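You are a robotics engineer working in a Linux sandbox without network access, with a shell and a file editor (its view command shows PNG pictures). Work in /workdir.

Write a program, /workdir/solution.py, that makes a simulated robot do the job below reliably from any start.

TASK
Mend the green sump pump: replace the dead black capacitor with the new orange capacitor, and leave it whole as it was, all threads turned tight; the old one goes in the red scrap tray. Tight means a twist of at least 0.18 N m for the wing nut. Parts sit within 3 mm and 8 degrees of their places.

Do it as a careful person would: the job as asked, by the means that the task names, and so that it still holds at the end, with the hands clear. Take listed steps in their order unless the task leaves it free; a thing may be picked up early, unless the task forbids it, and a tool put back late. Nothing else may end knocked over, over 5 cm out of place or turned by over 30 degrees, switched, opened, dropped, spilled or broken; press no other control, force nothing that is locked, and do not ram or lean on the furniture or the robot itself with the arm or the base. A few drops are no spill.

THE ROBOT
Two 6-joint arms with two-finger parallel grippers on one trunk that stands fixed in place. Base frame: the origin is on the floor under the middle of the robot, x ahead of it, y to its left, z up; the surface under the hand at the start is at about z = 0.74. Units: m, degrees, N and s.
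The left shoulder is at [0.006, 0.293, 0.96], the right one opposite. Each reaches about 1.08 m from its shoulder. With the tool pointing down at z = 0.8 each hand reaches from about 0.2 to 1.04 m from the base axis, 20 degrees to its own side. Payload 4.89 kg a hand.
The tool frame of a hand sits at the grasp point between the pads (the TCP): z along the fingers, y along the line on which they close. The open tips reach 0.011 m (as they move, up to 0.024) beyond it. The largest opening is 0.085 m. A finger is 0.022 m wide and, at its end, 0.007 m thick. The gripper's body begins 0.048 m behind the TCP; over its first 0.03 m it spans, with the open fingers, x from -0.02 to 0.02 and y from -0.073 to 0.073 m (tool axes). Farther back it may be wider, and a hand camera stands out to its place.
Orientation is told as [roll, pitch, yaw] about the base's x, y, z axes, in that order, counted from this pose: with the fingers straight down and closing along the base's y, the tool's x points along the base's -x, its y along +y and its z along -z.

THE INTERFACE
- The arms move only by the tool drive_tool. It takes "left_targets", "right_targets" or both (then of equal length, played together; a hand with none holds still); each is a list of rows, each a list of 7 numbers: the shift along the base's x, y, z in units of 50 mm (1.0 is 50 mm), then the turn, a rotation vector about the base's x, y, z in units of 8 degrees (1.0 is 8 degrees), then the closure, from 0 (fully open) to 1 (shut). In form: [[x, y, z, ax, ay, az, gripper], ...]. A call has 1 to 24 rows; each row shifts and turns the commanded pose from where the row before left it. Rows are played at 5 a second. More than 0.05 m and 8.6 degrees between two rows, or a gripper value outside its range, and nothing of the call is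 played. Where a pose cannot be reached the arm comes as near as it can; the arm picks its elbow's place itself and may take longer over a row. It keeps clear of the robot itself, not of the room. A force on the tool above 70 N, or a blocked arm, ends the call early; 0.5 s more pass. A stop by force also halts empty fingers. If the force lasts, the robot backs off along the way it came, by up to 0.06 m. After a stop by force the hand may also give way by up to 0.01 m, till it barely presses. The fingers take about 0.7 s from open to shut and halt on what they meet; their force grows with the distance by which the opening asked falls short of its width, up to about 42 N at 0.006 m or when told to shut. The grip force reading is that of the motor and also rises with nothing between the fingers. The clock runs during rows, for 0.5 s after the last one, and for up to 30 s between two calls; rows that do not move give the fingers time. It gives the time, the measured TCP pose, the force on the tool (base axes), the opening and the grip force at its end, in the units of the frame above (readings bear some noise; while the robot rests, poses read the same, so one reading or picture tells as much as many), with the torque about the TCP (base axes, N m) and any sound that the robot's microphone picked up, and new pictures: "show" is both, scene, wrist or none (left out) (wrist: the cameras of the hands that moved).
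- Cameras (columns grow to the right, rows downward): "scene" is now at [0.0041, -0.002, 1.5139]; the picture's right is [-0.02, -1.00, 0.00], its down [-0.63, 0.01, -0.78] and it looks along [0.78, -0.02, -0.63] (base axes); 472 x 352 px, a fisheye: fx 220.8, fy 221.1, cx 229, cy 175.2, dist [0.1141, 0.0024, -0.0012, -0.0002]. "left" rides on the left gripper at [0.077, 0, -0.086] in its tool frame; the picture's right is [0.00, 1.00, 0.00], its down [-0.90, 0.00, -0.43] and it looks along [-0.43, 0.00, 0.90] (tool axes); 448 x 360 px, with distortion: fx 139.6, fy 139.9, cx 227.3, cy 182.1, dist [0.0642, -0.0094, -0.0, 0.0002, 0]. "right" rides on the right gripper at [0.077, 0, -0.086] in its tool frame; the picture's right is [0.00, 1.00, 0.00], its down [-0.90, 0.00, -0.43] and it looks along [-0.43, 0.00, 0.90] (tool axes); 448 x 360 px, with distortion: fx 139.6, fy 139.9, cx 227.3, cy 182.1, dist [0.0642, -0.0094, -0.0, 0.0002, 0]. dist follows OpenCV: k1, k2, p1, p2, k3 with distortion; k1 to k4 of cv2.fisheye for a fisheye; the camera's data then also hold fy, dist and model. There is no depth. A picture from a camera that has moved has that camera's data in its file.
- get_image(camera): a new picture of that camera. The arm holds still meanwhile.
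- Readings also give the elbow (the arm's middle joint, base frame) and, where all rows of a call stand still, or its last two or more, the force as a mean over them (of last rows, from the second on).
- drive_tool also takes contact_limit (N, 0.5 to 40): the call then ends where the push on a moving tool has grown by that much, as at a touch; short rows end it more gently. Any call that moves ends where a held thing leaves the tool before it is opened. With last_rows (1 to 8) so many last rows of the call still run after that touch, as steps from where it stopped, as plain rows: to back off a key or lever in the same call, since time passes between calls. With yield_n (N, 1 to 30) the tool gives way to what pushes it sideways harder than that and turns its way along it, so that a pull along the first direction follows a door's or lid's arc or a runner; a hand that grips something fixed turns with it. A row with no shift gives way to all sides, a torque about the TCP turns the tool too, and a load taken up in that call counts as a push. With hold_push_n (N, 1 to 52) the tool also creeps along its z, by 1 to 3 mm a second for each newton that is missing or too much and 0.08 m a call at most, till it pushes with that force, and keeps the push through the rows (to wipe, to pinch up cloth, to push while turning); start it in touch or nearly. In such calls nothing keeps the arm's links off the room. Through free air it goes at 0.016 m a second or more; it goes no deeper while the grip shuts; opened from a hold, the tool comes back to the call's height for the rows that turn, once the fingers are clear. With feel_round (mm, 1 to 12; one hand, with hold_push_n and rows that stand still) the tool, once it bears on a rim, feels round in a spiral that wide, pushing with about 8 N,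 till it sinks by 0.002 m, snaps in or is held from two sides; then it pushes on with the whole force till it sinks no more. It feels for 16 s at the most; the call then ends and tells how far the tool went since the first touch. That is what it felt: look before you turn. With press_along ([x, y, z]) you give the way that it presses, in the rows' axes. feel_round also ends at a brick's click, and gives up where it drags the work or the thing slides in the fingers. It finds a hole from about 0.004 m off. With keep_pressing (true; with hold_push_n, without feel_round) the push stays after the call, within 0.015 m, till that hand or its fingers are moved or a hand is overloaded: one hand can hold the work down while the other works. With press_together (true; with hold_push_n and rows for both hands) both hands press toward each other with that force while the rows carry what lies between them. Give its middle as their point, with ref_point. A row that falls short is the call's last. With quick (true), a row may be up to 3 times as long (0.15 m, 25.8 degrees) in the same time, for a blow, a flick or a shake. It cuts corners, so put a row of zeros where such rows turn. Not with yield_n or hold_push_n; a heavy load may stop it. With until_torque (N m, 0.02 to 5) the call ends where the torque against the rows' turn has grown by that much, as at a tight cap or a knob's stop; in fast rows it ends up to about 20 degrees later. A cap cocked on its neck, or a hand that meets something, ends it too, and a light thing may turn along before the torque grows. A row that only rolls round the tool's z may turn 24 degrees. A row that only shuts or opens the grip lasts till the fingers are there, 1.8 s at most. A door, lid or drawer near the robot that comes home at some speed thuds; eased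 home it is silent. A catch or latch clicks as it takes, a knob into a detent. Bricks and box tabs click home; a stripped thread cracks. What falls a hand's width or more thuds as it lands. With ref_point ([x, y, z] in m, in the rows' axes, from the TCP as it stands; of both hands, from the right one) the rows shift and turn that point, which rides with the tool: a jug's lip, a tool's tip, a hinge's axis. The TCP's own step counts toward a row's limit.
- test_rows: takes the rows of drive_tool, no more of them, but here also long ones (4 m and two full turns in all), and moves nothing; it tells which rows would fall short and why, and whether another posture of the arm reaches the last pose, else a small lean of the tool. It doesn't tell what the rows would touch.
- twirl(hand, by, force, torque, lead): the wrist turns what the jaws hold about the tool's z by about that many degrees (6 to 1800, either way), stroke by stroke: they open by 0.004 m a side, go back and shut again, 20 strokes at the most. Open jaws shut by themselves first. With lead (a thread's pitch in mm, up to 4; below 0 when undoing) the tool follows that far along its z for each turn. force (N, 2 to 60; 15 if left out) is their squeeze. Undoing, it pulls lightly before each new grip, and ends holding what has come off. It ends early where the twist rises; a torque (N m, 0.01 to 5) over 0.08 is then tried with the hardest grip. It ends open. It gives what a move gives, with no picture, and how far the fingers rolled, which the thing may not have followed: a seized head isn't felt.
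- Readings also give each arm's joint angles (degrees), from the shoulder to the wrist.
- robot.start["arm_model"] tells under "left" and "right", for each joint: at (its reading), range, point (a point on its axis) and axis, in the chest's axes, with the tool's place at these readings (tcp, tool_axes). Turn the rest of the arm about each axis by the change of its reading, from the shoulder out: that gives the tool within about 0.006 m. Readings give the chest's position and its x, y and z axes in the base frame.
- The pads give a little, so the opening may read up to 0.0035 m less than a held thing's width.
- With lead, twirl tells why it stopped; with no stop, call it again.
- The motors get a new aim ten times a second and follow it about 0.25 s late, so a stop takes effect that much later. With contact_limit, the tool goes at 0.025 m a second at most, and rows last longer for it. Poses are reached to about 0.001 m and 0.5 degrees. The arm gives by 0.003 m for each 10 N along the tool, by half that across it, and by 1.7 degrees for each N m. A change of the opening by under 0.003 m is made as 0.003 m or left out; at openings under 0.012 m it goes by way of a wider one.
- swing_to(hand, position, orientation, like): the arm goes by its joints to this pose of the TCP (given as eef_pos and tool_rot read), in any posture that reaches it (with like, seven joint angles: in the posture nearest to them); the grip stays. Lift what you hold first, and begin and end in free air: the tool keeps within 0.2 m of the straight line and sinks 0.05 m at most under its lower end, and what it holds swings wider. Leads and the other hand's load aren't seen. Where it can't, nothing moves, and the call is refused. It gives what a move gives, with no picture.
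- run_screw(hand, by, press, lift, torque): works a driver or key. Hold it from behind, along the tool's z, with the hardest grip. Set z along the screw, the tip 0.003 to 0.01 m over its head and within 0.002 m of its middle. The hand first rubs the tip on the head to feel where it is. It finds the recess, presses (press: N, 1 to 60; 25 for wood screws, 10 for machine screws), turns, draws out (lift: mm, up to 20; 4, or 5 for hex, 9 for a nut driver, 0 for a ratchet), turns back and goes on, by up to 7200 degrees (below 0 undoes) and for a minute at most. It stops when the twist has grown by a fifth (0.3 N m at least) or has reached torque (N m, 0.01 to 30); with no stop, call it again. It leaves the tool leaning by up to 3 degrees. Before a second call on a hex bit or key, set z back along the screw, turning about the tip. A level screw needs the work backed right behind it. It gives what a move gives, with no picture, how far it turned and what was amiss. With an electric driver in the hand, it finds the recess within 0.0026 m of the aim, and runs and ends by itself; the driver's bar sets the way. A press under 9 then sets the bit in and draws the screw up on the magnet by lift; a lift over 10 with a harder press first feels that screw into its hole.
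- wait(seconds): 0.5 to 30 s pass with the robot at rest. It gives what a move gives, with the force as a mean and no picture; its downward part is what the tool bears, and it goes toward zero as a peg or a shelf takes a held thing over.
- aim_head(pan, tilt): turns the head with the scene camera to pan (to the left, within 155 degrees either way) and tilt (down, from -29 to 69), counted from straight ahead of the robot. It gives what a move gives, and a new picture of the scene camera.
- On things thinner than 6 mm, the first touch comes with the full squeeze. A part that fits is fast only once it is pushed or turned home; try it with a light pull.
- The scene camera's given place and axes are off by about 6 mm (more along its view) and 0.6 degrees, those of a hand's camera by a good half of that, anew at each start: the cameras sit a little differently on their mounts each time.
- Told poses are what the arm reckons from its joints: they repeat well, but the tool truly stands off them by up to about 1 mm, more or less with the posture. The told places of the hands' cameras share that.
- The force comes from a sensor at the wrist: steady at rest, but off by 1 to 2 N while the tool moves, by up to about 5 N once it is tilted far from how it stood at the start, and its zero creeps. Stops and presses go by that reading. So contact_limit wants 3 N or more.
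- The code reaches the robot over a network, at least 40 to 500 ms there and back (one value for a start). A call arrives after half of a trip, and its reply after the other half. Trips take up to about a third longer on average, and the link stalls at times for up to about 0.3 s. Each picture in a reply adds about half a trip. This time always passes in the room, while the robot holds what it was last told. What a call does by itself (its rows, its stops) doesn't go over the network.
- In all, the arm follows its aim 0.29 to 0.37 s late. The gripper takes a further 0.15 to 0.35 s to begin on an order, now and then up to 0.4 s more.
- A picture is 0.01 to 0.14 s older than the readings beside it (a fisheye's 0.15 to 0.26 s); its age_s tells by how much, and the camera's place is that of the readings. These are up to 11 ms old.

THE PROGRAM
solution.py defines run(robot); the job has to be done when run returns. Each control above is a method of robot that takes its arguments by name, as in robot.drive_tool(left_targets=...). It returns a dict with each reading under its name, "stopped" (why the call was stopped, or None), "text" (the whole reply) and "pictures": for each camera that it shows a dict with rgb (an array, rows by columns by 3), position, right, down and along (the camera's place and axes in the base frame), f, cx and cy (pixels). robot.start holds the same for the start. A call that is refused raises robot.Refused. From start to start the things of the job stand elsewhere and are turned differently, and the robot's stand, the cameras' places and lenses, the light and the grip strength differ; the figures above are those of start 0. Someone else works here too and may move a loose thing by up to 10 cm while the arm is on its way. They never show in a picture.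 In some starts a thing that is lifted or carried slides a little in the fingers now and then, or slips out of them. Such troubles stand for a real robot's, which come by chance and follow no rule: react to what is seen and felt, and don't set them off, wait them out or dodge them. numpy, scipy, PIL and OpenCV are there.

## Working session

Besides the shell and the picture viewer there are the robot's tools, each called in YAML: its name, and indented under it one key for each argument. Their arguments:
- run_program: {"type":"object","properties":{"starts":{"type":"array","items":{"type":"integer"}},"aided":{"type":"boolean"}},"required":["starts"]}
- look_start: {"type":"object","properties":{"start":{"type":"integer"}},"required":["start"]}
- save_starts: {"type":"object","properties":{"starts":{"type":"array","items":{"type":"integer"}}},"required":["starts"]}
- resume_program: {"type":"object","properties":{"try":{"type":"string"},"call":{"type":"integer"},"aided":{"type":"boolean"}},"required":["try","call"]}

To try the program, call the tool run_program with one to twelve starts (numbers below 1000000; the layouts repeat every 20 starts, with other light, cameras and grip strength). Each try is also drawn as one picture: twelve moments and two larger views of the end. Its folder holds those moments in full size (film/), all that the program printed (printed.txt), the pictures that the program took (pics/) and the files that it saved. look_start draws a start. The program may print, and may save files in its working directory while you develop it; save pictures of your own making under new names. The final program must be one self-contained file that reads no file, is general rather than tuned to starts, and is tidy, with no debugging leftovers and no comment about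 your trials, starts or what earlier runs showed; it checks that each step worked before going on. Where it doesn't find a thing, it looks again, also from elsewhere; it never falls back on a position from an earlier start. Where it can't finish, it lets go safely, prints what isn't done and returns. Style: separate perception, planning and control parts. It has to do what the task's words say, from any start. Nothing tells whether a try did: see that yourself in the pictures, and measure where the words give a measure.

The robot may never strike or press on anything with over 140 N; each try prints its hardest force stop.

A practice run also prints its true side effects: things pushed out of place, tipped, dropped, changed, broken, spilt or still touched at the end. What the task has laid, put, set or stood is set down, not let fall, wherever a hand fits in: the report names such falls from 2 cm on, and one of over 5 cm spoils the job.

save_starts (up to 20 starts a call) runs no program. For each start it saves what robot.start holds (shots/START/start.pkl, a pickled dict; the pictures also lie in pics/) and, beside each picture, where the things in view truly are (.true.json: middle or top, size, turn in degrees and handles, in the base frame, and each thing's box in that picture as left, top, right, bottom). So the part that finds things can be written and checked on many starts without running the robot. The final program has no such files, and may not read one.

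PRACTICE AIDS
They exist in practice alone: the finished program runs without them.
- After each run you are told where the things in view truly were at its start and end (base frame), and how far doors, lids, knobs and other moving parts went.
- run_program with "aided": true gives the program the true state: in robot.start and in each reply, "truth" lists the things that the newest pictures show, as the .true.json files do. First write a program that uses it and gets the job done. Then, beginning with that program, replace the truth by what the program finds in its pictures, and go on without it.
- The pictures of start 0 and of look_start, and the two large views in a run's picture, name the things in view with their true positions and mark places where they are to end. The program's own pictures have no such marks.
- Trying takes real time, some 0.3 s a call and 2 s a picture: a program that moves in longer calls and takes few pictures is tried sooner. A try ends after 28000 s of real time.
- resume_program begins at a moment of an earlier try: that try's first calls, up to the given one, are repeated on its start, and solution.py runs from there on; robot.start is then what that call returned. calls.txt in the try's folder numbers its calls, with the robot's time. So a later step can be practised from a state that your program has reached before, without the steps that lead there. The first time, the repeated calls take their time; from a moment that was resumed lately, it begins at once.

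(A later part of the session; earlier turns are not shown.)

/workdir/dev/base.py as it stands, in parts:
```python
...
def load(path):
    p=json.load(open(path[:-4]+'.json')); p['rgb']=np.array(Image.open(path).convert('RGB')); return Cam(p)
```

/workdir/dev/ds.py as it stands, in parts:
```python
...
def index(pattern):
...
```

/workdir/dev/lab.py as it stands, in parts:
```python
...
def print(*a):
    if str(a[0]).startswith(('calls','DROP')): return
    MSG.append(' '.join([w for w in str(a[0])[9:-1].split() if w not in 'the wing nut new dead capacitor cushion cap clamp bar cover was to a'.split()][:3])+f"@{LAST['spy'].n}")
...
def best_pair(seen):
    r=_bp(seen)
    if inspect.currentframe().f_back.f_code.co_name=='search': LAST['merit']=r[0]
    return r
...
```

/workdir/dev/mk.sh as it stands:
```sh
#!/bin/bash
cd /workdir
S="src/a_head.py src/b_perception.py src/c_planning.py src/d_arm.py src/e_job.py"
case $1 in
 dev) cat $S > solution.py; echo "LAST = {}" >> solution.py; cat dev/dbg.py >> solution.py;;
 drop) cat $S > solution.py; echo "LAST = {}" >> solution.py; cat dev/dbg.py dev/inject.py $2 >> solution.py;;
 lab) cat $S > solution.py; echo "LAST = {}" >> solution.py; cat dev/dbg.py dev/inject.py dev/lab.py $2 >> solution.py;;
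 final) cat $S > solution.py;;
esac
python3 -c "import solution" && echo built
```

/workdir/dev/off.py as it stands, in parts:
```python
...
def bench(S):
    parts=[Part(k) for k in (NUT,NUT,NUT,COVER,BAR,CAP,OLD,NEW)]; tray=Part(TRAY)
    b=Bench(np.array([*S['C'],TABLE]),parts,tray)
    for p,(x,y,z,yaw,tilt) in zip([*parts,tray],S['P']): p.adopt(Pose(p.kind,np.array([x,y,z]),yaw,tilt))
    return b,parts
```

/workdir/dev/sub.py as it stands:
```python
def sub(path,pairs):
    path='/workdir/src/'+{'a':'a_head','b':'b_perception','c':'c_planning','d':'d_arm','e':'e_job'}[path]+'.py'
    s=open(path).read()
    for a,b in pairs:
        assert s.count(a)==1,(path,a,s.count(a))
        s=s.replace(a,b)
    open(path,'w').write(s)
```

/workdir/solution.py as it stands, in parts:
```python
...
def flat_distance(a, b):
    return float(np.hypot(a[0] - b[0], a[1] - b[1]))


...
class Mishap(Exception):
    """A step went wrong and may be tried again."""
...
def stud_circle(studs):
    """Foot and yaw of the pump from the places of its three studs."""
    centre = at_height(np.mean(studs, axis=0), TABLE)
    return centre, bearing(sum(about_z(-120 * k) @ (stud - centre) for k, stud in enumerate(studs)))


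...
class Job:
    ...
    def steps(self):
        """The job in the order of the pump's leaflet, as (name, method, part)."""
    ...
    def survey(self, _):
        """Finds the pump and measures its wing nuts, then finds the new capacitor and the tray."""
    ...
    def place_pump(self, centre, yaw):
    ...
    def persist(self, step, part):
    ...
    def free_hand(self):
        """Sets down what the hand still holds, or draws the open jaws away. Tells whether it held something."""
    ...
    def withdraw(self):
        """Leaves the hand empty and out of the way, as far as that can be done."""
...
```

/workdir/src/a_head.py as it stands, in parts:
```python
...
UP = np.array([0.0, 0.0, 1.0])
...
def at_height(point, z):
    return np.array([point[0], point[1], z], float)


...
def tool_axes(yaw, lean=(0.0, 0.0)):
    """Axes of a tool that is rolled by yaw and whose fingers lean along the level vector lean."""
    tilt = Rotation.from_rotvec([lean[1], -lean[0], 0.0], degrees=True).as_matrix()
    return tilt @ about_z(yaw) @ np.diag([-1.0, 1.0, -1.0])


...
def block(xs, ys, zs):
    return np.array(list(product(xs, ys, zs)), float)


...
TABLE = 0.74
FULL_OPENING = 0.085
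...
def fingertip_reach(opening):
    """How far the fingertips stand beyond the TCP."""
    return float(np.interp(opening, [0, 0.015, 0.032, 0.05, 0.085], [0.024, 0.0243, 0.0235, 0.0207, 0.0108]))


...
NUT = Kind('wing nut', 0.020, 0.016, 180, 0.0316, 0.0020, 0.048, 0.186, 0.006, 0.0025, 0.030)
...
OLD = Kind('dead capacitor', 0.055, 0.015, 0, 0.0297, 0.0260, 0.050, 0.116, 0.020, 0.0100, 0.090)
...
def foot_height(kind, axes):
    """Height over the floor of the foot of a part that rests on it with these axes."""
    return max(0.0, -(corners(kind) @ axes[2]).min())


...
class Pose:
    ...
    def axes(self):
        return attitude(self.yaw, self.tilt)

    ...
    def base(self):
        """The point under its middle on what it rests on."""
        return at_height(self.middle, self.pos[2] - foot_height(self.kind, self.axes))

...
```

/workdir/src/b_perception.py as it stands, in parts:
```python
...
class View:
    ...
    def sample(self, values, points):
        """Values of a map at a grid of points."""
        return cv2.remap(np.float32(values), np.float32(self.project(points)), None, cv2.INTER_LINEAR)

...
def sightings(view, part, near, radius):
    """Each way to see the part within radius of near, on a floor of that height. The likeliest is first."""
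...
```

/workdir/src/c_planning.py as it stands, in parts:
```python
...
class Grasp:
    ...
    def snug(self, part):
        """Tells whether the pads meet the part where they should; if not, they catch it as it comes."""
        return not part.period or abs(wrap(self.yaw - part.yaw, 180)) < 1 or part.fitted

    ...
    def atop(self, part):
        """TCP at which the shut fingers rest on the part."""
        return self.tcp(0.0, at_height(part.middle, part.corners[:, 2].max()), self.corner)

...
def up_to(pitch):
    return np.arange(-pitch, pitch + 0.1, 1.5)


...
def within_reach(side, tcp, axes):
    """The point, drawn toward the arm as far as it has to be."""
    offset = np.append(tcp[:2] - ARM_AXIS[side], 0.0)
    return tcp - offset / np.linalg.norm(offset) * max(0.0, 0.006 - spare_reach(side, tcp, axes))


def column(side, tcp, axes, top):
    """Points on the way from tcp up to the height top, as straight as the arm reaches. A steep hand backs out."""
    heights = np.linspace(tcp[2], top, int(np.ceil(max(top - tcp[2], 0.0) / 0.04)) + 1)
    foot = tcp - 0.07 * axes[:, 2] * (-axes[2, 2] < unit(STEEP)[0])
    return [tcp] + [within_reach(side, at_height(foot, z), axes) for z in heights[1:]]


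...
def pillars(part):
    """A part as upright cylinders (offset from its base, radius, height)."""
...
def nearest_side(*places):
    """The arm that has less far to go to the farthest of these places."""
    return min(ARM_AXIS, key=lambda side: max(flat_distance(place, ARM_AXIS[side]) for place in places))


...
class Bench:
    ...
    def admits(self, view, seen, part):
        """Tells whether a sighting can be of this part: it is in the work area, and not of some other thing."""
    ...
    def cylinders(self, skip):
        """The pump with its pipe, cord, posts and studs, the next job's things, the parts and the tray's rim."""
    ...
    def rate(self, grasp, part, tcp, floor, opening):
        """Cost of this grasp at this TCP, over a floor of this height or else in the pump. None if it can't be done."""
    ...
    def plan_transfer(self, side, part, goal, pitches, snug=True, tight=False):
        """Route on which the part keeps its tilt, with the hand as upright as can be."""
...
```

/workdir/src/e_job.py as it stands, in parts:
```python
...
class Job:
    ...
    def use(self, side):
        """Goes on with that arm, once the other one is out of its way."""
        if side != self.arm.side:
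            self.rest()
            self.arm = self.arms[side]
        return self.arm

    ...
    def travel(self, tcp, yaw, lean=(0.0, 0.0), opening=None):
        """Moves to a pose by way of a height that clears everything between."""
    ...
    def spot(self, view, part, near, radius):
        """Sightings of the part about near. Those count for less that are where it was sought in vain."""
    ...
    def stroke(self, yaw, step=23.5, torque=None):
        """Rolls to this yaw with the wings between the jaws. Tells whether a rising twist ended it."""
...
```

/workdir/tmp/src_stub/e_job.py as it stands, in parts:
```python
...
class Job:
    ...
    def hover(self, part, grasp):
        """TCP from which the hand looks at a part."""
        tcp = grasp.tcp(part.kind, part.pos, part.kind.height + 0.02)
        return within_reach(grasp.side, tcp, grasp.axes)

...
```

run_program:
  starts: [184,185,186,187,188,189]
  aided: true

```text
start 184: the program ran to its end; ended at 550 s after 207 calls; force stops 0; side effects: none; picture: runs/055_start184/film.png
truly, at the start (base frame, m): new orange capacitor middle [0.647, -0.112, 0.767], turned -179.0 degrees; sump pump cover middle [0.757, -0.03, 0.918], turned -90.0 degrees; wing nut middle [0.711, 0.029, 0.93], turned -90.0 degrees; wing nut middle [0.711, -0.089, 0.93], turned -90.0 degrees; red scrap tray top [0.664, 0.167, 0.744], turned -106.0 degrees
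truly, at the end (base frame, m): new orange capacitor middle [1.112, 0.374, 0.755], turned 79.0 degrees; red cushion cap middle [0.585, -0.22, 0.746], turned -30.0 degrees; sump pump cover middle [0.705, -0.218, 0.786], turned 0.0 degrees; clamp bar middle [0.484, -0.111, 0.744], turned -90.0 degrees; wing nut middle [0.565, -0.059, 0.75], turned -67.0 degrees; wing nut middle [0.575, -0.14, 0.75], turned 83.0 degrees; wing nut middle [0.564, 0.02, 0.75], turned -49.0 degrees; dead black capacitor middle [0.664, 0.166, 0.771], turned -90.0 degrees; red scrap tray top [0.664, 0.167, 0.744], turned -106.0 degrees
new n167 FAIL the new capacitor was not found +36 t90

start 185: the program ran to its end; ended at 882 s after 326 calls; force stops 0; side effects: sump cap new on the floor; picture: runs/055_start185/film.png
truly, at the start (base frame, m): new orange capacitor middle [0.728, -0.149, 0.767], turned 16.0 degrees; sump pump cover middle [0.607, 0.02, 0.918], turned -90.0 degrees; wing nut middle [0.663, 0.02, 0.93], turned -90.0 degrees; wing nut middle [0.561, 0.079, 0.93], turned -90.0 degrees; wing nut middle [0.561, -0.039, 0.93], turned -90.0 degrees; red scrap tray top [0.689, 0.204, 0.744], turned -125.0 degrees; casing tube middle [0.605, 0.43, 0.809], turned -90.0 degrees; green sump pump middle [0.604, 0.008, 0.836], turned -90.0 degrees
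truly, at the end (base frame, m): new orange capacitor middle [-0.393, 0.215, 0.015], turned -93.0 degrees; red cushion cap middle [0.416, 0.22, 0.746], turned -75.0 degrees; sump pump cover middle [0.317, -0.01, 0.786], turned -90.0 degrees; clamp bar middle [0.265, 0.12, 0.744], turned -84.0 degrees; wing nut middle [0.416, 0.063, 0.75], turned 73.0 degrees; wing nut middle [0.435, 0.14, 0.75], turned 50.0 degrees; wing nut middle [0.497, 0.2, 0.75], turned -10.0 degrees; dead black capacitor middle [0.687, 0.202, 0.771], turned -150.0 degrees; red scrap tray top [0.689, 0.204, 0.744], turned -125.0 degrees
new n181 [-12,-14,2] t90 e4 b90 m1.03 ok +48  
new n231 [-18,-3,2] t90 e2 b90 m0.89 ok +52  
new n285 FAIL the new capacitor was not found +35 t90

start 186: the program ran to its end; ended at 888 s after 325 calls; force stops 0; side effects: none; picture: runs/055_start186/film.png
truly, at the start (base frame, m): new orange capacitor middle [0.809, 0.051, 0.767], turned -111.0 degrees; sump pump cover middle [0.657, 0.02, 0.918], turned -90.0 degrees; wing nut middle [0.713, 0.02, 0.93], turned -90.0 degrees; wing nut middle [0.611, 0.079, 0.93], turned -90.0 degrees; wing nut middle [0.611, -0.039, 0.93], turned -90.0 degrees; red scrap tray top [0.598, 0.235, 0.744], turned -77.0 degrees; red scrap tray middle [0.598, 0.235, 0.755], turned -77.0 degrees; casing tube middle [0.655, 0.43, 0.809], turned -90.0 degrees; green sump pump middle [0.653, 0.008, 0.836], turned -90.0 degrees
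truly, at the end (base frame, m): new orange capacitor middle [0.809, 0.051, 0.767], turned -111.0 degrees; sump pump cover middle [0.657, 0.02, 0.918], turned -90.0 degrees; wing nut middle [0.713, 0.02, 0.93], turned -90.0 degrees; wing nut middle [0.571, 0.009, 0.746], turned -173.0 degrees; wing nut middle [0.611, -0.039, 0.93], turned -90.0 degrees; red scrap tray top [0.598, 0.235, 0.744], turned -77.0 degrees
nut n63 [-9,7,1] t98 e2 b98 m1.01 ok +43  
nut n108 [-11,-2,1] t0 e4 b0 m0.97 ok +17  
nut n127 [-1,-13,1] t98 e3 b98 m0.90 ok +48  
nut n177 [-11,-4,1] t98 e3 b98 m1.03 ok +32  
nut n211 [-13,-1,1] t0 e1 b0 m0.96 ok +15  
nut n228 [-7,-1,1] t98 e2 b98 m0.94 FAIL the wing nut was not found +88 t98 DRAG@240|hand met something@242|DRAG@257|hand met something@259|DRAG@282|hand met something@284

start 187: the program ran to its end; ended at 946 s after 349 calls; force stops 0; side effects: none; picture: runs/055_start187/film.png
truly, at the start (base frame, m): new orange capacitor middle [0.884, -0.227, 0.767], turned 110.0 degrees; sump pump cover middle [0.807, -0.08, 0.918], turned -90.0 degrees; wing nut middle [0.863, -0.08, 0.93], turned -90.0 degrees; wing nut middle [0.761, -0.139, 0.93], turned -90.0 degrees; red scrap tray top [0.752, 0.126, 0.744], turned -125.0 degrees
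truly, at the end (base frame, m): new orange capacitor middle [0.884, -0.227, 0.767], turned 110.0 degrees; sump pump cover middle [0.807, -0.08, 0.918], turned -90.0 degrees; wing nut middle [0.616, -0.111, 0.75], turned -154.0 degrees; red scrap tray top [0.752, 0.126, 0.744], turned -125.0 degrees
nut n57 [-2,9,1] t98 e5 b180 m0.89 ok +52  
nut n111 [-13,0,1] t98 e5 b98 m1.04 ok +30  
nut n143 [5,10,1] t180 e6 b180 m0.94 ok +52  
nut n197 [15,12,1] t0 e4 b0 m0.92 ok +32  
nut n231 [-13,16,1] t98 e5 b98 m1.00 ok +46  
nut n279 [-31,-4,1] t0 e7 b0 m0.89 ok +20  
nut n302 [-14,3,1] t98 e4 b98 m1.01 ok +29

start 188: the program ran to its end; ended at 643 s after 222 calls; force stops 0; side effects: none; picture: runs/055_start188/film.png
truly, at the start (base frame, m): new orange capacitor middle [0.618, -0.145, 0.767], turned 6.0 degrees; sump pump cover middle [0.757, -0.03, 0.918], turned -90.0 degrees; wing nut middle [0.813, -0.03, 0.93], turned -90.0 degrees; wing nut middle [0.711, 0.029, 0.93], turned -90.0 degrees; wing nut middle [0.711, -0.089, 0.93], turned -90.0 degrees; red scrap tray top [0.627, 0.201, 0.744], turned -95.0 degrees; green sump pump middle [0.753, -0.042, 0.836], turned -90.0 degrees
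truly, at the end (base frame, m): new orange capacitor middle [0.618, -0.145, 0.767], turned 6.0 degrees; sump pump cover middle [0.757, -0.03, 0.918], turned -90.0 degrees; wing nut middle [0.677, -0.023, 0.75], turned -106.0 degrees; wing nut middle [0.711, 0.029, 0.93], turned -90.0 degrees; wing nut middle [0.711, -0.089, 0.93], turned -90.0 degrees; red scrap tray top [0.627, 0.201, 0.744], turned -95.0 degrees
nut n57 [-8,-2,1] t0 e3 b0 m0.87 ok +32  
nut n91 [-9,6,1] t0 e2 b0 m0.98 ok +15  
nut n108 [-4,-11,1] t0 e3 b0 m1.01 ok +35  
nut n145 [-7,1,1] t180 e6 b0 m0.91 FAIL the wing nut was not found +70 t180 DRAG@154|no way found@154|DRAG@169|DRAG@179|hand met something@181

start 189: the program ran to its end; ended at 1176 s after 439 calls; force stops 0; side effects: none; picture: runs/055_start189/film.png
truly, at the start (base frame, m): new orange capacitor middle [0.595, -0.087, 0.767], turned 150.0 degrees; sump pump cover middle [0.757, 0.02, 0.918], turned -90.0 degrees; wing nut middle [0.711, 0.079, 0.93], turned -90.0 degrees; wing nut middle [0.711, -0.039, 0.93], turned -90.0 degrees; red scrap tray top [0.808, 0.201, 0.744], turned -85.0 degrees; green sump pump middle [0.754, 0.008, 0.836], turned -90.0 degrees; casing tube middle [0.755, 0.43, 0.809], turned -90.0 degrees
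truly, at the end (base frame, m): new orange capacitor middle [0.595, -0.087, 0.767], turned 150.0 degrees; sump pump cover middle [0.757, 0.02, 0.918], turned -90.0 degrees; wing nut middle [0.711, -0.039, 0.93], turned -90.0 degrees; red scrap tray top [0.808, 0.201, 0.744], turned -86.0 degrees
nut n63 [-16,9,1] t0 e4 b0 m1.01 ok +16  
nut n82 [-5,7,1] t98 e4 b98 m0.93 ok +43  
nut n127 [-12,-2,1] t98 e5 b98 m1.03 ok +47  
nut n177 [-6,-22,1] t113 e9 b0 m1.04 ok +76  left fingers@218
nut n256 [-16,18,1] t98 e4 b98 m0.96 ok +31  
nut n289 [-9,17,1] t98 e4 b98 m1.00 ok +31  
nut n322 [5,8,1] t0 e2 b0 m0.78 FAIL the wing nut was not found +108  DRAG@338|no way found@338|DRAG@356|no way found@356|DRAG@385|DRAG@395|no way found@395
```

```bash
cd /workdir; for a in "186 236 260" "188 150 182" "189 334 396"; do set -- $a; python3 dev/story.py 055_start$1 $2 $3 | cut -c1-150| grep -v "free_hand\|touch_top\|sits_in"; echo; done; python3 - <<'E'
import pickle,numpy as np
for r,n in (('186',242),('188',181)):
    L=pickle.load(open(f'/workdir/runs/055_start{r}/log.pkl','rb')); e=L[n-1]; print(e['tags'],e['stopped'][:200],{k:v for k,v in e['kw'].items() if 'targets' not in k})
E
```

```text
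236 lab/recover/search B(611 78 926 y90 t0) T(611 -39 930 y-90 t0)
237 b/step/pick/park/take/use/rest l[360 310 1170] r[0 0 -0] w84.7 B(574 -2 747 y101 t98) T(571 9 746 y-173 t98)
239 ep/pick/park/take/look_closely r[565 6 818] r[0 -20 11] w30.8 B(574 -2 747 y101 t98) T(571 9 746 y-173 t98)
242 lab/step/pick/park/drag/drag r[564 8 805] r[0 -28 0] w0.0 F[-1 -0 -0] touch B(579 -1 747 y95 t98) T(571 9 746 y-173 t98)
245 lab/recover/use/rest r[359 -310 1170] r[-0 -0 -0] w40.0 B(579 -1 747 y95 t98) T(571 9 746 y-173 t98)
252 lab/recover/search l[544 210 1050] r[0 0 -0] w84.7 B(579 -1 747 y95 t98) T(571 9 746 y-173 t98)
254 b/step/pick/park/take/use/rest l[359 310 1170] r[0 0 -0] w84.7 B(575 -1 747 y106 t98) T(571 9 746 y-173 t98)
256 ep/pick/park/take/look_closely r[566 6 818] r[-0 -20 15] w30.8 B(575 -1 747 y106 t98) T(571 9 746 y-173 t98)
259 lab/step/pick/park/drag/drag r[564 9 805] r[-0 -28 0] w0.0 F[-1 0 -0] touch B(579 -0 747 y98 t98) T(571 9 746 y-173 t98)

150 lab/recover/use/rest r[360 -309 1170] r[-0 -0 0] w47.9 B(812 -31 926 y90 t0) T(711 -89 930 y-90 t0)
153 lab/recover/search l[672 -44 1050] r[0 0 0] w85.1 B(812 -31 926 y90 t0) T(711 -89 930 y-90 t0)
157 lab/recover/use/rest l[360 310 1170] r[-0 0 0] w85.1 B(683 -25 740 y16 t0) T(677 -23 750 y-106 t180)
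168 lab/recover/search r[734 99 1050] r[0 -0 -0] w84.7 B(683 -25 740 y16 t0) T(677 -23 750 y-106 t180)
171 lab/step/pick/park/drag/drag r[663 -26 806] r[0 50 -180] w0.0 B(680 -26 760 y156 t180) T(677 -23 750 y-106 t180)
172 step/pick/park/drag/drag/lower r[663 -26 805] r[0 50 -180] w0.0 F[-3 1 -1] touch B(680 -26 760 y156 t180) T(677 -23 750 y-106 t180)
174 lab/step/pick/park/drag/drag r[544 -26 804] r[0 50 -180] w0.0 B(680 -26 760 y156 t180) T(677 -23 750 y-106 t180)
175 /step/pick/park/drag/drag/rise r[544 -26 844] r[0 50 -180] w0.0 B(561 -26 760 y156 t180) T(677 -23 750 y-106 t180)
178 ep/pick/park/take/look_closely r[562 -26 804] r[-0 0 156] w47.9 B(561 -26 760 y156 t180) T(677 -23 750 y-106 t180)
181 lab/step/pick/park/drag/drag r[661 -30 806] r[0 -35 -1] w0.0 F[1 0 -1] touch B(674 -21 747 y-62 t98) T(677 -23 750 y-106 t180)

337 lab/recover/search l[825 220 1050] r[-0 0 -0] w84.6 B(711 80 926 y90 t0) T(711 -39 930 y-90 t0)
355 lab/recover/search l[526 21 1050] r[-0 0 -0] w84.6 B(801 101 740 y-2 t0) T(799 101 750 y95 t0)
384 lab/recover/search l[645 210 1050] r[0 0 150] w84.6 B(803 100 740 y5 t0) T(799 101 750 y95 t0)
387 lab/step/pick/park/drag/drag l[807 119 805] r[-0 50 60] w0.0 B(799 105 740 y4 t0) T(799 101 750 y95 t0)
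388 step/pick/park/drag/drag/lower l[807 119 784] r[-0 50 60] w0.0 F[-1 -1 2] touch B(799 105 740 y4 t0) T(799 102 750 y94 t3)
391 lab/step/pick/park/drag/drag l[692 149 783] r[-0 50 60] w0.0 B(799 105 740 y4 t0) T(799 101 750 y95 t0)
392 /step/pick/park/drag/drag/rise l[692 149 822] r[-0 50 60] w0.0 B(684 135 740 y4 t0) T(799 101 750 y95 t0)
394 ab/step/pick/take/look_closely l[682 135 805] r[-0 -8 4] w48.4 B(684 135 740 y4 t0) T(799 101 750 y95 t0)

['lab', 'persist', 'step', 'pick', 'fetch', 'park', 'drag', 'drag', 'travel', 'play'] stopped in row 8 (right hand): the force on the tool changed by as much as was asked; the commanded pose now lies on the row's line, as far along as the tool got {'contact_limit': 8.0}
['lab', 'persist', 'step', 'pick', 'fetch', 'park', 'drag', 'drag', 'travel', 'play'] stopped in row 8 (right hand): the force on the tool changed by as much as was asked; the commanded pose now lies on the row's line, as far along as the tool got {'contact_limit': 8.0}
```

```bash
cd /workdir/dev; python3 - <<'E'
from sub import sub
sub('e',[('''        self.place_pump(*stud_circle(studs))
        for nut, stud in zip(self.nuts, studs):
''','''        self.place_pump(*stud_circle(studs))
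        for nut, stud in zip(self.nuts, studs):
            if flat_distance(nut.home, stud) > 0.004:
                raise Mishap('the pump did not stay where it was measured')
'''),
('''        if self.free_hand() or part is None:
            return
''','''        if self.free_hand() or part is None:
            return
        if self.old.fitted and all(nut.fitted and nut.turns == 0 for nut in self.nuts):
            self.survey(None)
            return
'''),
('''    for done, (_, step, part) in enumerate(steps):
        try:
            job.persist(step, part)
        except (Failure, robot.Refused) as trouble:
            print(f'Stopped: {trouble}. Not done: ' + '; '.join(name for name, _, _ in steps[done:]) + '.')
            break
    else:
        print('The pump is mended.')
    job.withdraw()
''','''    try:
        while steps:
            _, step, part = steps[0]
            job.persist(step, part)
            steps.pop(0)
    except (Failure, robot.Refused) as trouble:
        print(f'Stopped: {trouble}.')
    finally:
        job.withdraw()
        print('Not done: ' + '; '.join(name for name, _, _ in steps) + '.' if steps else 'The pump is mended.')
''')])
E
cd ..; dev/mk.sh final; awk 'length>120 {print FILENAME": "FNR": "length}' src/*.py; python3 - <<'E'
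import ast,re
src=open('/workdir/solution.py').read(); t=ast.parse(src)
names=set()
for n in ast.walk(t):
    if isinstance(n,(ast.FunctionDef,ast.ClassDef)): names.add(n.name)
    if isinstance(n,ast.Name) and isinstance(n.ctx,ast.Store): names.add(n.id)
    if isinstance(n,ast.arg): names.add(n.arg)
    if isinstance(n,ast.Attribute) and isinstance(n.ctx,ast.Store): names.add(n.attr)
    if isinstance(n,ast.alias): names.add((n.asname or n.name))
print([n for n in names if len(re.findall(r'\b'+re.escape(n)+r'\b',src))<2])
# unused locals / args per function
for f in ast.walk(t):
    if isinstance(f,ast.FunctionDef):
        st={n.id for n in ast.walk(f) if isinstance(n,ast.Name) and isinstance(n.ctx,ast.Store)}|{a.arg for a in f.args.args}
        ld={n.id for n in ast.walk(f) if isinstance(n,ast.Name) and isinstance(n.ctx,ast.Load)}
        u=[x for x in st-ld if x not in('_','self')]
        if u: print(f.name,u)
print(len(src.splitlines()))
for m in re.finditer(r'(\n*)# =====+\n# ',src): print(len(m.group(1)),end=' ')
E
```

```text
built
src/b_perception.py: 261: 125
src/c_planning.py: 47: 124
src/c_planning.py: 54: 121
src/c_planning.py: 145: 130
src/c_planning.py: 224: 122
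src/c_planning.py: 279: 127
src/c_planning.py: 367: 124
src/c_planning.py: 371: 122
src/d_arm.py: 137: 125
src/e_job.py: 44: 122
src/e_job.py: 156: 122
src/e_job.py: 169: 121
src/e_job.py: 179: 124
src/e_job.py: 213: 122
src/e_job.py: 218: 122
src/e_job.py: 306: 121
src/e_job.py: 531: 122
[]
1818
2 3 3 3 3 3 
```

```bash
cd /workdir/dev; python3 - <<'E'
from sub import sub
sub('b',[('''        band = capacitor.pos + np.array([arc + UP * height for height in np.arange(0.001, 0.0101, 0.001)]) @ capacitor.axes.T
        return view.sample(tones.light / 2 - tones.red - tones.yellow, band).mean(axis=1).max()
''','''        band = np.array([arc + UP * height for height in np.arange(0.001, 0.0101, 0.001)]) @ capacitor.axes.T
        return view.sample(tones.light / 2 - tones.red - tones.yellow, capacitor.pos + band).mean(axis=1).max()
''')])
sub('c',[('''        return opening <= FULL_OPENING and fingertip_reach(0.0) - fingertip_reach(opening) < part.top - part.base[2] + 0.001
''','''        sinking = fingertip_reach(0.0) - fingertip_reach(opening)
        return opening <= FULL_OPENING and sinking < part.top - part.base[2] + 0.001
'''),
('''            spot, tips = at_height(part.point(lying.along) if self.snug(part) else part.middle, part.base[2]), lying.tips
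''','''            spot = at_height(part.point(lying.along) if self.snug(part) else part.middle, part.base[2])
            tips = lying.tips
'''),
('''    middles = np.vstack([np.linspace(*ends, count) for *ends, count in ((wrist, knuckle, 3), (knuckle, end, 3), (end, elbow, 7))])
''','''    middles = np.vstack([np.linspace(wrist, knuckle, 3), np.linspace(knuckle, end, 3), np.linspace(end, elbow, 7)])
'''),
('''                rows += [(*(part.base + offset)[:2], radius, floor + top, floor) for offset, radius, top in pillars(part)]
''','''                rows += [(*(part.base + aside)[:2], radius, floor + top, floor) for aside, radius, top in pillars(part)]
'''),
('''        for point, width in shutting + [(point, opening) for point in column(grasp.side, tcp + UP * 0.04, axes, TABLE + 0.27)]:
''','''        descent = [(point, opening) for point in column(grasp.side, tcp + UP * 0.04, axes, TABLE + 0.27)]
        for point, width in shutting + descent:
'''),
('''            return min((np.linalg.norm((part.base + offset + shift)[:2] - cylinders[:, :2], axis=1) - cylinders[:, 2]).min()
                       - radius for offset, radius, _ in pillars(part))
''','''            return min(np.min(np.linalg.norm((part.base + aside + shift)[:2] - cylinders[:, :2], axis=1)
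                              - cylinders[:, 2]) - radius for aside, radius, _ in pillars(part))
'''),
('''            costs = [self.rate(grasp, part, grasp.atop(part) + shift * share, part.base[2], 0.0) for share in (0, 0.5, 1)]
''','''            way = np.linspace(grasp.atop(part), grasp.atop(part) + shift, 3)
            costs = [self.rate(grasp, part, tcp, part.base[2], 0.0) for tcp in way]
''')])
sub('d',[('''        finger = np.vstack([block((-0.011, 0.011), (0.0, 0.008), [tip]), block((-0.011, 0.011), (0.0, 0.012), [tip - 0.04])])
''','''        finger = np.vstack([block((-0.011, 0.011), (0.0, y), [z]) for y, z in ((0.008, tip), (0.012, tip - 0.04))])
''')])
sub('e',[('''                *((f'fit the {part.kind.name}', self.refit, part) for part in (self.new, self.cap, self.bar, self.cover)),
''','''                *((f'fit the {part.kind.name}', self.refit, part) for part in (self.new, *reversed(lids))),
'''),
('''                *((f'take off the {part.kind.name}', self.remove, part) for part in (self.cover, self.bar, self.cap)),
''','''                *((f'take off the {part.kind.name}', self.remove, part) for part in lids),
'''),
('''        nuts = list(enumerate(self.nuts, 1))
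''','''        nuts, lids = list(enumerate(self.nuts, 1)), (self.cover, self.bar, self.cap)
'''),
('''                self.travel(within_reach(arm.side, rough + (0.0, aside, 0.31), tool_axes(0.0)), yaw, opening=FULL_OPENING)
''','''                self.hover(rough + (0.0, aside, 0.31), yaw, FULL_OPENING)
'''),
('''            self.travel(within_reach(route.put.side, route.goal + UP * 0.11, tool_axes(0.0)), route.put.yaw)
''','''            self.hover(route.goal + UP * 0.11, route.put.yaw)
'''),
('''        arm = self.use(nearest_side(self.tray.pos))
        self.travel(within_reach(arm.side, self.tray.pos + UP * 0.13, tool_axes(0.0)), 0.0, opening=FULL_OPENING)
''','''        self.use(nearest_side(self.tray.pos))
        self.hover(self.tray.pos + UP * 0.13, 0.0, FULL_OPENING)
'''),
('''    def rise(self, height):
''','''    def hover(self, tcp, yaw, opening=None):
        """Brings the upright hand as near to this point as the arm reaches."""
        self.travel(within_reach(self.arm.side, tcp, tool_axes(0.0)), yaw, opening=opening)

    def rise(self, height):
'''),
('''            part.home = bench.stud(self.nuts.index(part), NUT.seat) if part.kind is NUT else centre + UP * part.kind.seat
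''','''            foot = bench.stud(self.nuts.index(part), 0.0) if part.kind is NUT else centre
            part.home = foot + UP * part.kind.seat
'''),
('''        found = [seen for seen in sightings(view, part, near, radius) if part.fitted or self.bench.admits(view, seen, part)]
''','''        found = [seen for seen in sightings(view, part, near, radius)
                 if part.fitted or self.bench.admits(view, seen, part)]
'''),
('''        _, *pair = best_pair([seen for some in found for seen in some if flat_distance(seen.middle, best.middle) < 0.025])
''','''        _, *pair = best_pair([seen for seen in chain(*found) if flat_distance(seen.middle, best.middle) < 0.025])
'''),
('''            if np.linalg.norm(arm.camera_shift - offset) < 0.009 and (part.fitted or not part.aloft and not best.tilt):
''','''            height_known = part.fitted or not (part.aloft or best.tilt)
            if height_known and np.linalg.norm(arm.camera_shift - offset) < 0.009:
''')])
sub('a',[('from itertools import permutations, product','from itertools import chain, permutations, product')])
E
cd ..; awk 'length>120 {print FILENAME": "FNR": "$0}' src/*.py; tail -3 src/a_head.py | cat -A | cut -c1-50; grep -n "def measure" -A24 src/e_job.py
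```

```text
src/e_job.py: 219:         found = [[seen for seen in self.spot(view, part, near, radius) if seen.tilt or seen.aloft or part.kind is not OLD]
src/e_job.py: 313:         foot = route.goal + UP * foot_height(load.part.kind, axes) - axes[:, 2] * (0.5, 0.5, 0.0) * load.part.kind.height
src/e_job.py: 538:             return None if part.tilt else bench.plan_transfer(self.main, part, part.home, up_to(18 if kind is NUT else 6))
    """A step went wrong and may be tried again.""
$
$
212:    def measure(self, part, looks):
213-        """Takes a part's pose from close views; with two, the camera's offset cancels.
214-
215-        Tells whether the part lies about as it was thought to.
216-        """
217-        arm, before = self.arm, replace(part)
218-        near, radius = (part.base, 0.02) if part.aloft else (self.bench.floor(part.middle), 0.15)
219-        found = [[seen for seen in self.spot(view, part, near, radius) if seen.tilt or seen.aloft or part.kind is not OLD]
220-                 for view, _ in looks]
221-        if not any(found):
222-            raise Mishap(f'the {part.kind.name} is not where it was')
223-        best = max((seen[0] for seen in found if seen), key=lambda seen: seen.agreement)
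224-        _, *pair = best_pair([seen for seen in chain(*found) if flat_distance(seen.middle, best.middle) < 0.025])
225-        if pair[0]:
226-            axes = [looks[seen in found[1]][1] for seen in pair]
227-            best, offset = merged(pair[0], axes[0], pair[1], axes[1])
228-            height_known = part.fitted or not (part.aloft or best.tilt)
229-            if height_known and np.linalg.norm(arm.camera_shift - offset) < 0.009:
230-                arm.camera_shifts.append(arm.camera_shift - offset)
231-        part.adopt(best)
232-        turned = abs(wrap(part.yaw - before.yaw, 180)) if part.period else 0.0
233-        return flat_distance(part.middle, before.middle) < 0.015 and part.tilt == before.tilt and turned < 25
234-
235-    def search(self, part, near):
236-        """Looks the bench over from above, beginning at near, till two pictures agree on the part."""
```

```bash
cd /workdir/dev; python3 - <<'E'
from sub import sub
sub('e',[('''        found = [[seen for seen in self.spot(view, part, near, radius) if seen.tilt or seen.aloft or part.kind is not OLD]
                 for view, _ in looks]
''','''        as_lying = part.kind is OLD and not part.aloft
        found = [[seen for seen in self.spot(view, part, near, radius) if seen.tilt or not as_lying] for view, _ in looks]
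'''.replace("if seen.tilt or not as_lying] for view, _ in looks]","if seen.tilt or not as_lying]\n                 for view, _ in looks]")),
('''        axes = grasp.axes @ load.axes
        foot = route.goal + UP * foot_height(load.part.kind, axes) - axes[:, 2] * (0.5, 0.5, 0.0) * load.part.kind.height
''','''        kind, axes = load.part.kind, grasp.axes @ load.axes
        foot = route.goal + UP * foot_height(kind, axes) - at_height(axes[:, 2], 0.0) * kind.height / 2
'''),
('''            return None if part.tilt else bench.plan_transfer(self.main, part, part.home, up_to(18 if kind is NUT else 6))
''','''            pitches = up_to(18 if kind is NUT else 6)
            return None if part.tilt else bench.plan_transfer(self.main, part, part.home, pitches)
''')])
E
cd ..; awk 'length>120 {print FILENAME": "FNR": "$0}' src/*.py; dev/mk.sh dev; rm -rf tmp/src_056; cp -r src tmp/src_056
```

```text
built
```

run_program:
  starts: [190,191,192,193,194,195,196,197,198,199]
  aided: true

```text
start 190: the program ran to its end; ended at 1182 s after 437 calls; force stops 0; side effects: none; picture: runs/056_start190/film.png
truly, at the start (base frame, m): new orange capacitor middle [0.832, -0.022, 0.767], turned 156.0 degrees; sump pump cover middle [0.657, -0.03, 0.918], turned -90.0 degrees; wing nut middle [0.713, -0.03, 0.93], turned -90.0 degrees; wing nut middle [0.611, 0.029, 0.93], turned -90.0 degrees; wing nut middle [0.611, -0.089, 0.93], turned -90.0 degrees; red scrap tray top [0.686, 0.174, 0.744], turned -66.0 degrees; green sump pump middle [0.653, -0.042, 0.836], turned -90.0 degrees
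truly, at the end (base frame, m): sump pump cover middle [0.658, -0.03, 0.918], turned -90.0 degrees; wing nut middle [0.611, 0.029, 0.93], turned 11.0 degrees; wing nut middle [0.611, -0.089, 0.93], turned -90.0 degrees; dead black capacitor middle [0.686, 0.173, 0.771], turned -45.0 degrees; red scrap tray top [0.686, 0.174, 0.744], turned -66.0 degrees
Trouble: the wing nut left the fingers. [n271]
The pump is mended. [n437]
calls 437 t 1181.4 cpu 24.4 [n437]

start 191: the program ran to its end; ended at 1081 s after 395 calls; force stops 0; side effects: none; picture: runs/056_start191/film.png
truly, at the start (base frame, m): new orange capacitor middle [0.739, -0.133, 0.767], turned -141.0 degrees; sump pump cover middle [0.657, 0.02, 0.918], turned -90.0 degrees; wing nut middle [0.713, 0.02, 0.93], turned -90.0 degrees; wing nut middle [0.611, 0.079, 0.93], turned -90.0 degrees; wing nut middle [0.611, -0.039, 0.93], turned -90.0 degrees; red scrap tray top [0.733, 0.256, 0.744], turned -119.0 degrees
truly, at the end (base frame, m): sump pump cover middle [0.656, 0.019, 0.918], turned -90.0 degrees; wing nut middle [0.611, 0.079, 0.93], turned 20.0 degrees; wing nut middle [0.611, -0.039, 0.93], turned -80.0 degrees; dead black capacitor middle [0.734, 0.256, 0.771], turned -135.0 degrees; red scrap tray top [0.733, 0.256, 0.744], turned -119.0 degrees
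Trouble: the cover left the fingers. [n242]
The pump is mended. [n395]
calls 395 t 1080.9 cpu 28.1 [n395]

start 192: the program ran to its end; ended at 1157 s after 398 calls; force stops 0; side effects: none; picture: runs/056_start192/film.png
truly, at the start (base frame, m): new orange capacitor middle [0.864, -0.07, 0.767], turned 19.0 degrees; sump pump cover middle [0.707, -0.08, 0.918], turned -90.0 degrees; wing nut middle [0.661, -0.021, 0.93], turned -90.0 degrees; wing nut middle [0.661, -0.139, 0.93], turned -90.0 degrees; red scrap tray top [0.61, 0.089, 0.744], turned -89.0 degrees; green sump pump middle [0.703, -0.092, 0.836], turned -90.0 degrees
truly, at the end (base frame, m): sump pump cover middle [0.708, -0.081, 0.918], turned -90.0 degrees; dead black capacitor middle [0.612, 0.089, 0.771], turned -90.0 degrees; red scrap tray top [0.61, 0.089, 0.744], turned -89.0 degrees
Trouble: the wing nut left the fingers. [n107]
The pump is mended. [n398]
calls 398 t 1157.0 cpu 18.2 [n398]

start 193: the program ran to its end; ended at 1092 s after 392 calls; force stops 0; side effects: none; picture: runs/056_start193/film.png
truly, at the start (base frame, m): new orange capacitor middle [0.828, -0.053, 0.767], turned 32.0 degrees; sump pump cover middle [0.707, -0.13, 0.918], turned -90.0 degrees; wing nut middle [0.763, -0.13, 0.93], turned -90.0 degrees; wing nut middle [0.661, -0.071, 0.93], turned -90.0 degrees; wing nut middle [0.661, -0.189, 0.93], turned -90.0 degrees; red scrap tray top [0.593, 0.101, 0.744], turned -110.0 degrees; casing tube middle [0.705, 0.28, 0.809], turned -90.0 degrees; red scrap tray middle [0.593, 0.101, 0.755], turned -110.0 degrees
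truly, at the end (base frame, m): sump pump cover middle [0.708, -0.131, 0.918], turned -90.0 degrees; dead black capacitor middle [0.594, 0.103, 0.771], turned -90.0 degrees; red scrap tray top [0.593, 0.101, 0.744], turned -110.0 degrees
The pump is mended. [n392]
calls 392 t 1091.5 cpu 18.7 [n392]

start 194: the program ran to its end; ended at 998 s after 371 calls; force stops 0; side effects: none; picture: runs/056_start194/film.png
truly, at the start (base frame, m): new orange capacitor middle [0.651, -0.226, 0.767], turned 28.0 degrees; sump pump cover middle [0.757, -0.03, 0.918], turned -90.0 degrees; wing nut middle [0.711, 0.029, 0.93], turned -90.0 degrees; wing nut middle [0.711, -0.089, 0.93], turned -90.0 degrees; red scrap tray top [0.618, 0.179, 0.744], turned -80.0 degrees; red scrap tray middle [0.618, 0.179, 0.755], turned -80.0 degrees
truly, at the end (base frame, m): sump pump cover middle [0.757, -0.029, 0.918], turned -90.0 degrees; dead black capacitor middle [0.618, 0.18, 0.771], turned -90.0 degrees; red scrap tray top [0.618, 0.179, 0.744], turned -80.0 degrees
The pump is mended. [n371]
calls 371 t 997.8 cpu 16.2 [n371]

start 195: the program ran to its end; ended at 1090 s after 369 calls; force stops 0; side effects: none; picture: runs/056_start195/film.png
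truly, at the start (base frame, m): new orange capacitor middle [0.594, -0.104, 0.767], turned -101.0 degrees; sump pump cover middle [0.707, 0.02, 0.918], turned -90.0 degrees; wing nut middle [0.661, 0.079, 0.93], turned -90.0 degrees; wing nut middle [0.661, -0.039, 0.93], turned -90.0 degrees; red scrap tray top [0.575, 0.202, 0.744], turned -96.0 degrees; green sump pump middle [0.703, 0.008, 0.836], turned -90.0 degrees
truly, at the end (base frame, m): sump pump cover middle [0.707, 0.021, 0.918], turned -90.0 degrees; wing nut middle [0.661, 0.079, 0.93], turned 23.0 degrees; dead black capacitor middle [0.574, 0.202, 0.771], turned -90.0 degrees; red scrap tray top [0.575, 0.202, 0.744], turned -96.0 degrees
The pump is mended. [n369]
calls 369 t 1089.5 cpu 15.3 [n369]

start 196: the program ran to its end; ended at 1033 s after 367 calls; force stops 0; side effects: none; picture: runs/056_start196/film.png
truly, at the start (base frame, m): new orange capacitor middle [0.648, -0.127, 0.767], turned 95.0 degrees; sump pump cover middle [0.757, 0.02, 0.918], turned -90.0 degrees; wing nut middle [0.813, 0.02, 0.93], turned -90.0 degrees; wing nut middle [0.711, 0.079, 0.93], turned -90.0 degrees; wing nut middle [0.711, -0.039, 0.93], turned -90.0 degrees; red scrap tray top [0.652, 0.214, 0.744], turned -83.0 degrees
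truly, at the end (base frame, m): sump pump cover middle [0.757, 0.019, 0.918], turned -90.0 degrees; dead black capacitor middle [0.652, 0.214, 0.771], turned -90.0 degrees; red scrap tray top [0.652, 0.214, 0.744], turned -83.0 degrees
The pump is mended. [n367]
calls 367 t 1033.3 cpu 14.9 [n367]

start 197: the program ran to its end; ended at 996 s after 362 calls; force stops 0; side effects: none; picture: runs/056_start197/film.png
truly, at the start (base frame, m): new orange capacitor middle [0.799, 0.149, 0.767], turned -161.0 degrees; sump pump cover middle [0.757, 0.02, 0.918], turned -90.0 degrees; wing nut middle [0.813, 0.02, 0.93], turned -90.0 degrees; wing nut middle [0.711, 0.079, 0.93], turned -90.0 degrees; red scrap tray top [0.747, 0.266, 0.744], turned -120.0 degrees
truly, at the end (base frame, m): sump pump cover middle [0.757, 0.019, 0.918], turned -90.0 degrees; wing nut middle [0.711, 0.079, 0.93], turned 7.0 degrees; dead black capacitor middle [0.748, 0.266, 0.771], turned -135.0 degrees; red scrap tray top [0.747, 0.266, 0.744], turned -120.0 degrees
The pump is mended. [n362]
calls 362 t 995.6 cpu 15.7 [n362]

start 198: the program ran to its end; ended at 981 s after 361 calls; force stops 0; side effects: none; picture: runs/056_start198/film.png
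truly, at the start (base frame, m): new orange capacitor middle [0.63, -0.112, 0.767], turned 58.0 degrees; sump pump cover middle [0.757, -0.03, 0.918], turned -90.0 degrees; wing nut middle [0.711, 0.029, 0.93], turned -90.0 degrees; wing nut middle [0.711, -0.089, 0.93], turned -90.0 degrees; red scrap tray top [0.8, 0.154, 0.744], turned -66.0 degrees
truly, at the end (base frame, m): sump pump cover middle [0.757, -0.03, 0.918], turned -90.0 degrees; dead black capacitor middle [0.801, 0.153, 0.771], turned -150.0 degrees; red scrap tray top [0.8, 0.154, 0.744], turned -66.0 degrees
The pump is mended. [n361]
calls 361 t 980.6 cpu 14.4 [n361]

start 199: the program ran to its end; ended at 1072 s after 372 calls; force stops 0; side effects: none; picture: runs/056_start199/film.png
truly, at the start (base frame, m): new orange capacitor middle [0.492, -0.009, 0.767], turned 99.0 degrees; sump pump cover middle [0.607, -0.08, 0.918], turned -90.0 degrees; wing nut middle [0.663, -0.08, 0.93], turned -90.0 degrees; wing nut middle [0.561, -0.021, 0.93], turned -90.0 degrees; wing nut middle [0.561, -0.139, 0.93], turned -90.0 degrees; red scrap tray top [0.517, 0.131, 0.744], turned -87.0 degrees; casing tube middle [0.605, 0.33, 0.809], turned -90.0 degrees; red scrap tray middle [0.517, 0.131, 0.755], turned -87.0 degrees; green sump pump middle [0.603, -0.092, 0.836], turned -90.0 degrees
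truly, at the end (base frame, m): sump pump cover middle [0.608, -0.079, 0.918], turned -90.0 degrees; wing nut middle [0.561, -0.021, 0.93], turned 25.0 degrees; wing nut middle [0.561, -0.139, 0.93], turned -90.0 degrees; dead black capacitor middle [0.518, 0.13, 0.771], turned -90.0 degrees; red scrap tray top [0.517, 0.131, 0.744], turned -87.0 degrees; casing tube middle [0.605, 0.33, 0.809], turned -90.0 degrees
The pump is mended. [n372]
calls 372 t 1072.1 cpu 15.0 [n372]
```

```bash
cd /workdir; python3 dev/fin.py '056*'; ls runs/056_start190; tail -5 runs/056_start190/calls.txt
```

```text
056_start190 orange(-11,-1,-35;0) cushion(-10,0,-10;0) bar(-12,0,1;0) cover(1,0,0;0) nuts [0.93, 0.93, 0.93] twist [0.44, 0.48, 0.41] snap 1 crack 0 thud 1
056_start191 orange(-11,0,-35;0) cushion(-12,0,-10;0) bar(-12,0,1;0) cover(-1,-1,0;0) nuts [0.93, 0.93, 0.93] twist [0.44, 0.4, 0.43] snap 1 crack 0 thud 0
056_start192 orange(-11,1,-35;0) cushion(-12,1,-10;0) bar(-12,0,1;0) cover(1,-1,0;0) nuts [0.93, 0.93, 0.93] twist [0.55, 0.31, 0.32] snap 1 crack 0 thud 1
056_start193 orange(-11,0,-35;0) cushion(-11,0,-10;0) bar(-12,0,1;0) cover(1,-1,0;0) nuts [0.93, 0.93, 0.93] twist [0.37, 0.37, 0.48] snap 1 crack 0 thud 0
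056_start194 orange(-12,1,-35;0) cushion(-12,1,-10;0) bar(-12,0,1;0) cover(0,1,0;0) nuts [0.93, 0.93, 0.93] twist [0.45, 0.39, 0.34] snap 1 crack 0 thud 0
056_start195 orange(-11,0,-35;0) cushion(-12,0,-10;0) bar(-12,0,1;0) cover(0,1,0;0) nuts [0.93, 0.93, 0.93] twist [0.38, 0.32, 0.6] snap 1 crack 0 thud 0
056_start196 orange(-12,0,-35;0) cushion(-12,0,-10;0) bar(-12,0,1;0) cover(0,-1,0;0) nuts [0.93, 0.93, 0.93] twist [0.33, 0.43, 0.43] snap 1 crack 0 thud 0
056_start197 orange(-12,0,-35;0) cushion(-12,0,-10;0) bar(-12,0,1;0) cover(0,-1,0;0) nuts [0.93, 0.93, 0.93] twist [0.36, 0.54, 0.35] snap 1 crack 0 thud 0
056_start198 orange(-11,0,-35;0) cushion(-12,0,-10;0) bar(-12,0,1;0) cover(0,0,0;0) nuts [0.93, 0.93, 0.93] twist [0.4, 0.58, 0.4] snap 1 crack 0 thud 0
056_start199 orange(-12,1,-35;0) cushion(-11,1,-10;0) bar(-12,0,1;0) cover(1,1,0;0) nuts [0.93, 0.93, 0.93] twist [0.32, 0.32, 0.35] snap 1 crack 0 thud 0
calls.txt
film
film.png
log.pkl
pics
printed.txt
solution.py
433 1174.2 s get_image
434 1174.5 s get_image
435 1175.9 s drive_tool
436 1177.8 s drive_tool
437 1181.4 s drive_tool
```

```bash
cd /workdir; python3 - <<'E'
import pickle,glob,numpy as np
V=[];cr=[]
for d in sorted(glob.glob('runs/*/log.pkl')):
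    try: L=pickle.load(open(d,'rb'))
    except Exception: continue
    m={}
    for e in L:
        if 'crack' in e.get('text',''): cr.append(d)
        if 'tighten' in e['tags'] and 'stroke' in e['tags'] and e['part']:
            h='left' if 'left_targets' in e['kw'] else 'right'; k=tuple(np.round(e['part'][1][:2],2)); m[k]=max(m.get(k,0),abs(e[h+'_torque'][2]))
    V+=[(v,d) for v in m.values()]
v=np.array([x for x,_ in V]); print(len(v),np.percentile(v,[0,5,50,90,99,100]).round(2),cr)
L=pickle.load(open('runs/056_start195/log.pkl','rb'))
S=[e for e in L if 'tighten' in e['tags']]
for e in S[-14:]:
    h='left' if 'left_targets' in e['kw'] else 'right'; print(e['n'],e['tags'][-2],len(e['kw'][h+'_targets']),np.round(e[h+'_tool_rot'][2]),np.round(e[h+'_torque'],2),np.round(e[h+'_ft_force']),round(e[h+'_width']*1000,1),(e['stopped'] or '')[:50])
E
```

```text
179 [0.29 0.32 0.4  0.54 0.65 0.68] []
350 stroke 17 165.0 [ 0.07 -0.06  0.  ] [-1. -1. -2.] 3.6 
351 wind_back 17 141.0 [ 0.03 -0.11  0.  ] [-1. -0.  0.] 39.9 
352 stroke 17 165.0 [ 0.02 -0.04  0.03] [-0. -0.  1.] 8.4 
353 wind_back 17 141.0 [ 0.05 -0.02  0.  ] [-0. -0.  0.] 39.9 
354 stroke 24 179.0 [ 0.06 -0.08  0.03] [-1. -0.  0.] 9.3 
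355 stroke 2 165.0 [0.   0.05 0.04] [ 0.  0. -0.] 9.3 
356 wind_back 17 141.0 [ 0.07 -0.06 -0.01] [-0. -1.  0.] 39.9 
357 stroke 24 106.0 [-0.11 -0.05  0.02] [-0.  1.  0.] 17.1 stopped in row 6 (left hand): the torque grew by t
358 stroke 3 101.0 [-0.02 -0.02 -0.01] [-0.  0.  0.] 7.2 
359 stroke 3 96.0 [-0.04  0.   -0.01] [0. 0. 0.] 7.2 
360 stroke 3 91.0 [0.09 0.02 0.11] [ 0. -0.  0.] 8.7 
361 stroke 3 87.0 [-0.08  0.04  0.6 ] [-0.  0.  0.] 5.1 
362 tighten 2 86.0 [-0.01  0.04  0.01] [ 0. -0.  1.] 39.9 
363 tighten 4 86.0 [ 0.06 -0.01 -0.01] [ 0. -0.  0.] 39.9 
```

```bash
cd /workdir/dev; python3 - <<'E'
from sub import sub
sub('e',[('''            if creep > 0 or arm.twist - zero > 0.1:
                self.stroke(max(low, before - 5), 2.5)
                creep -= 5
''','''            if arm.twist - zero > 0.1:
                self.stroke(max(low, before - 3), 1.5)
            elif creep > 0:
                self.stroke(max(low, before - 5), 2.5)
                creep -= 5
''')])
E
cd ..; dev/mk.sh dev
```

```text
built
```

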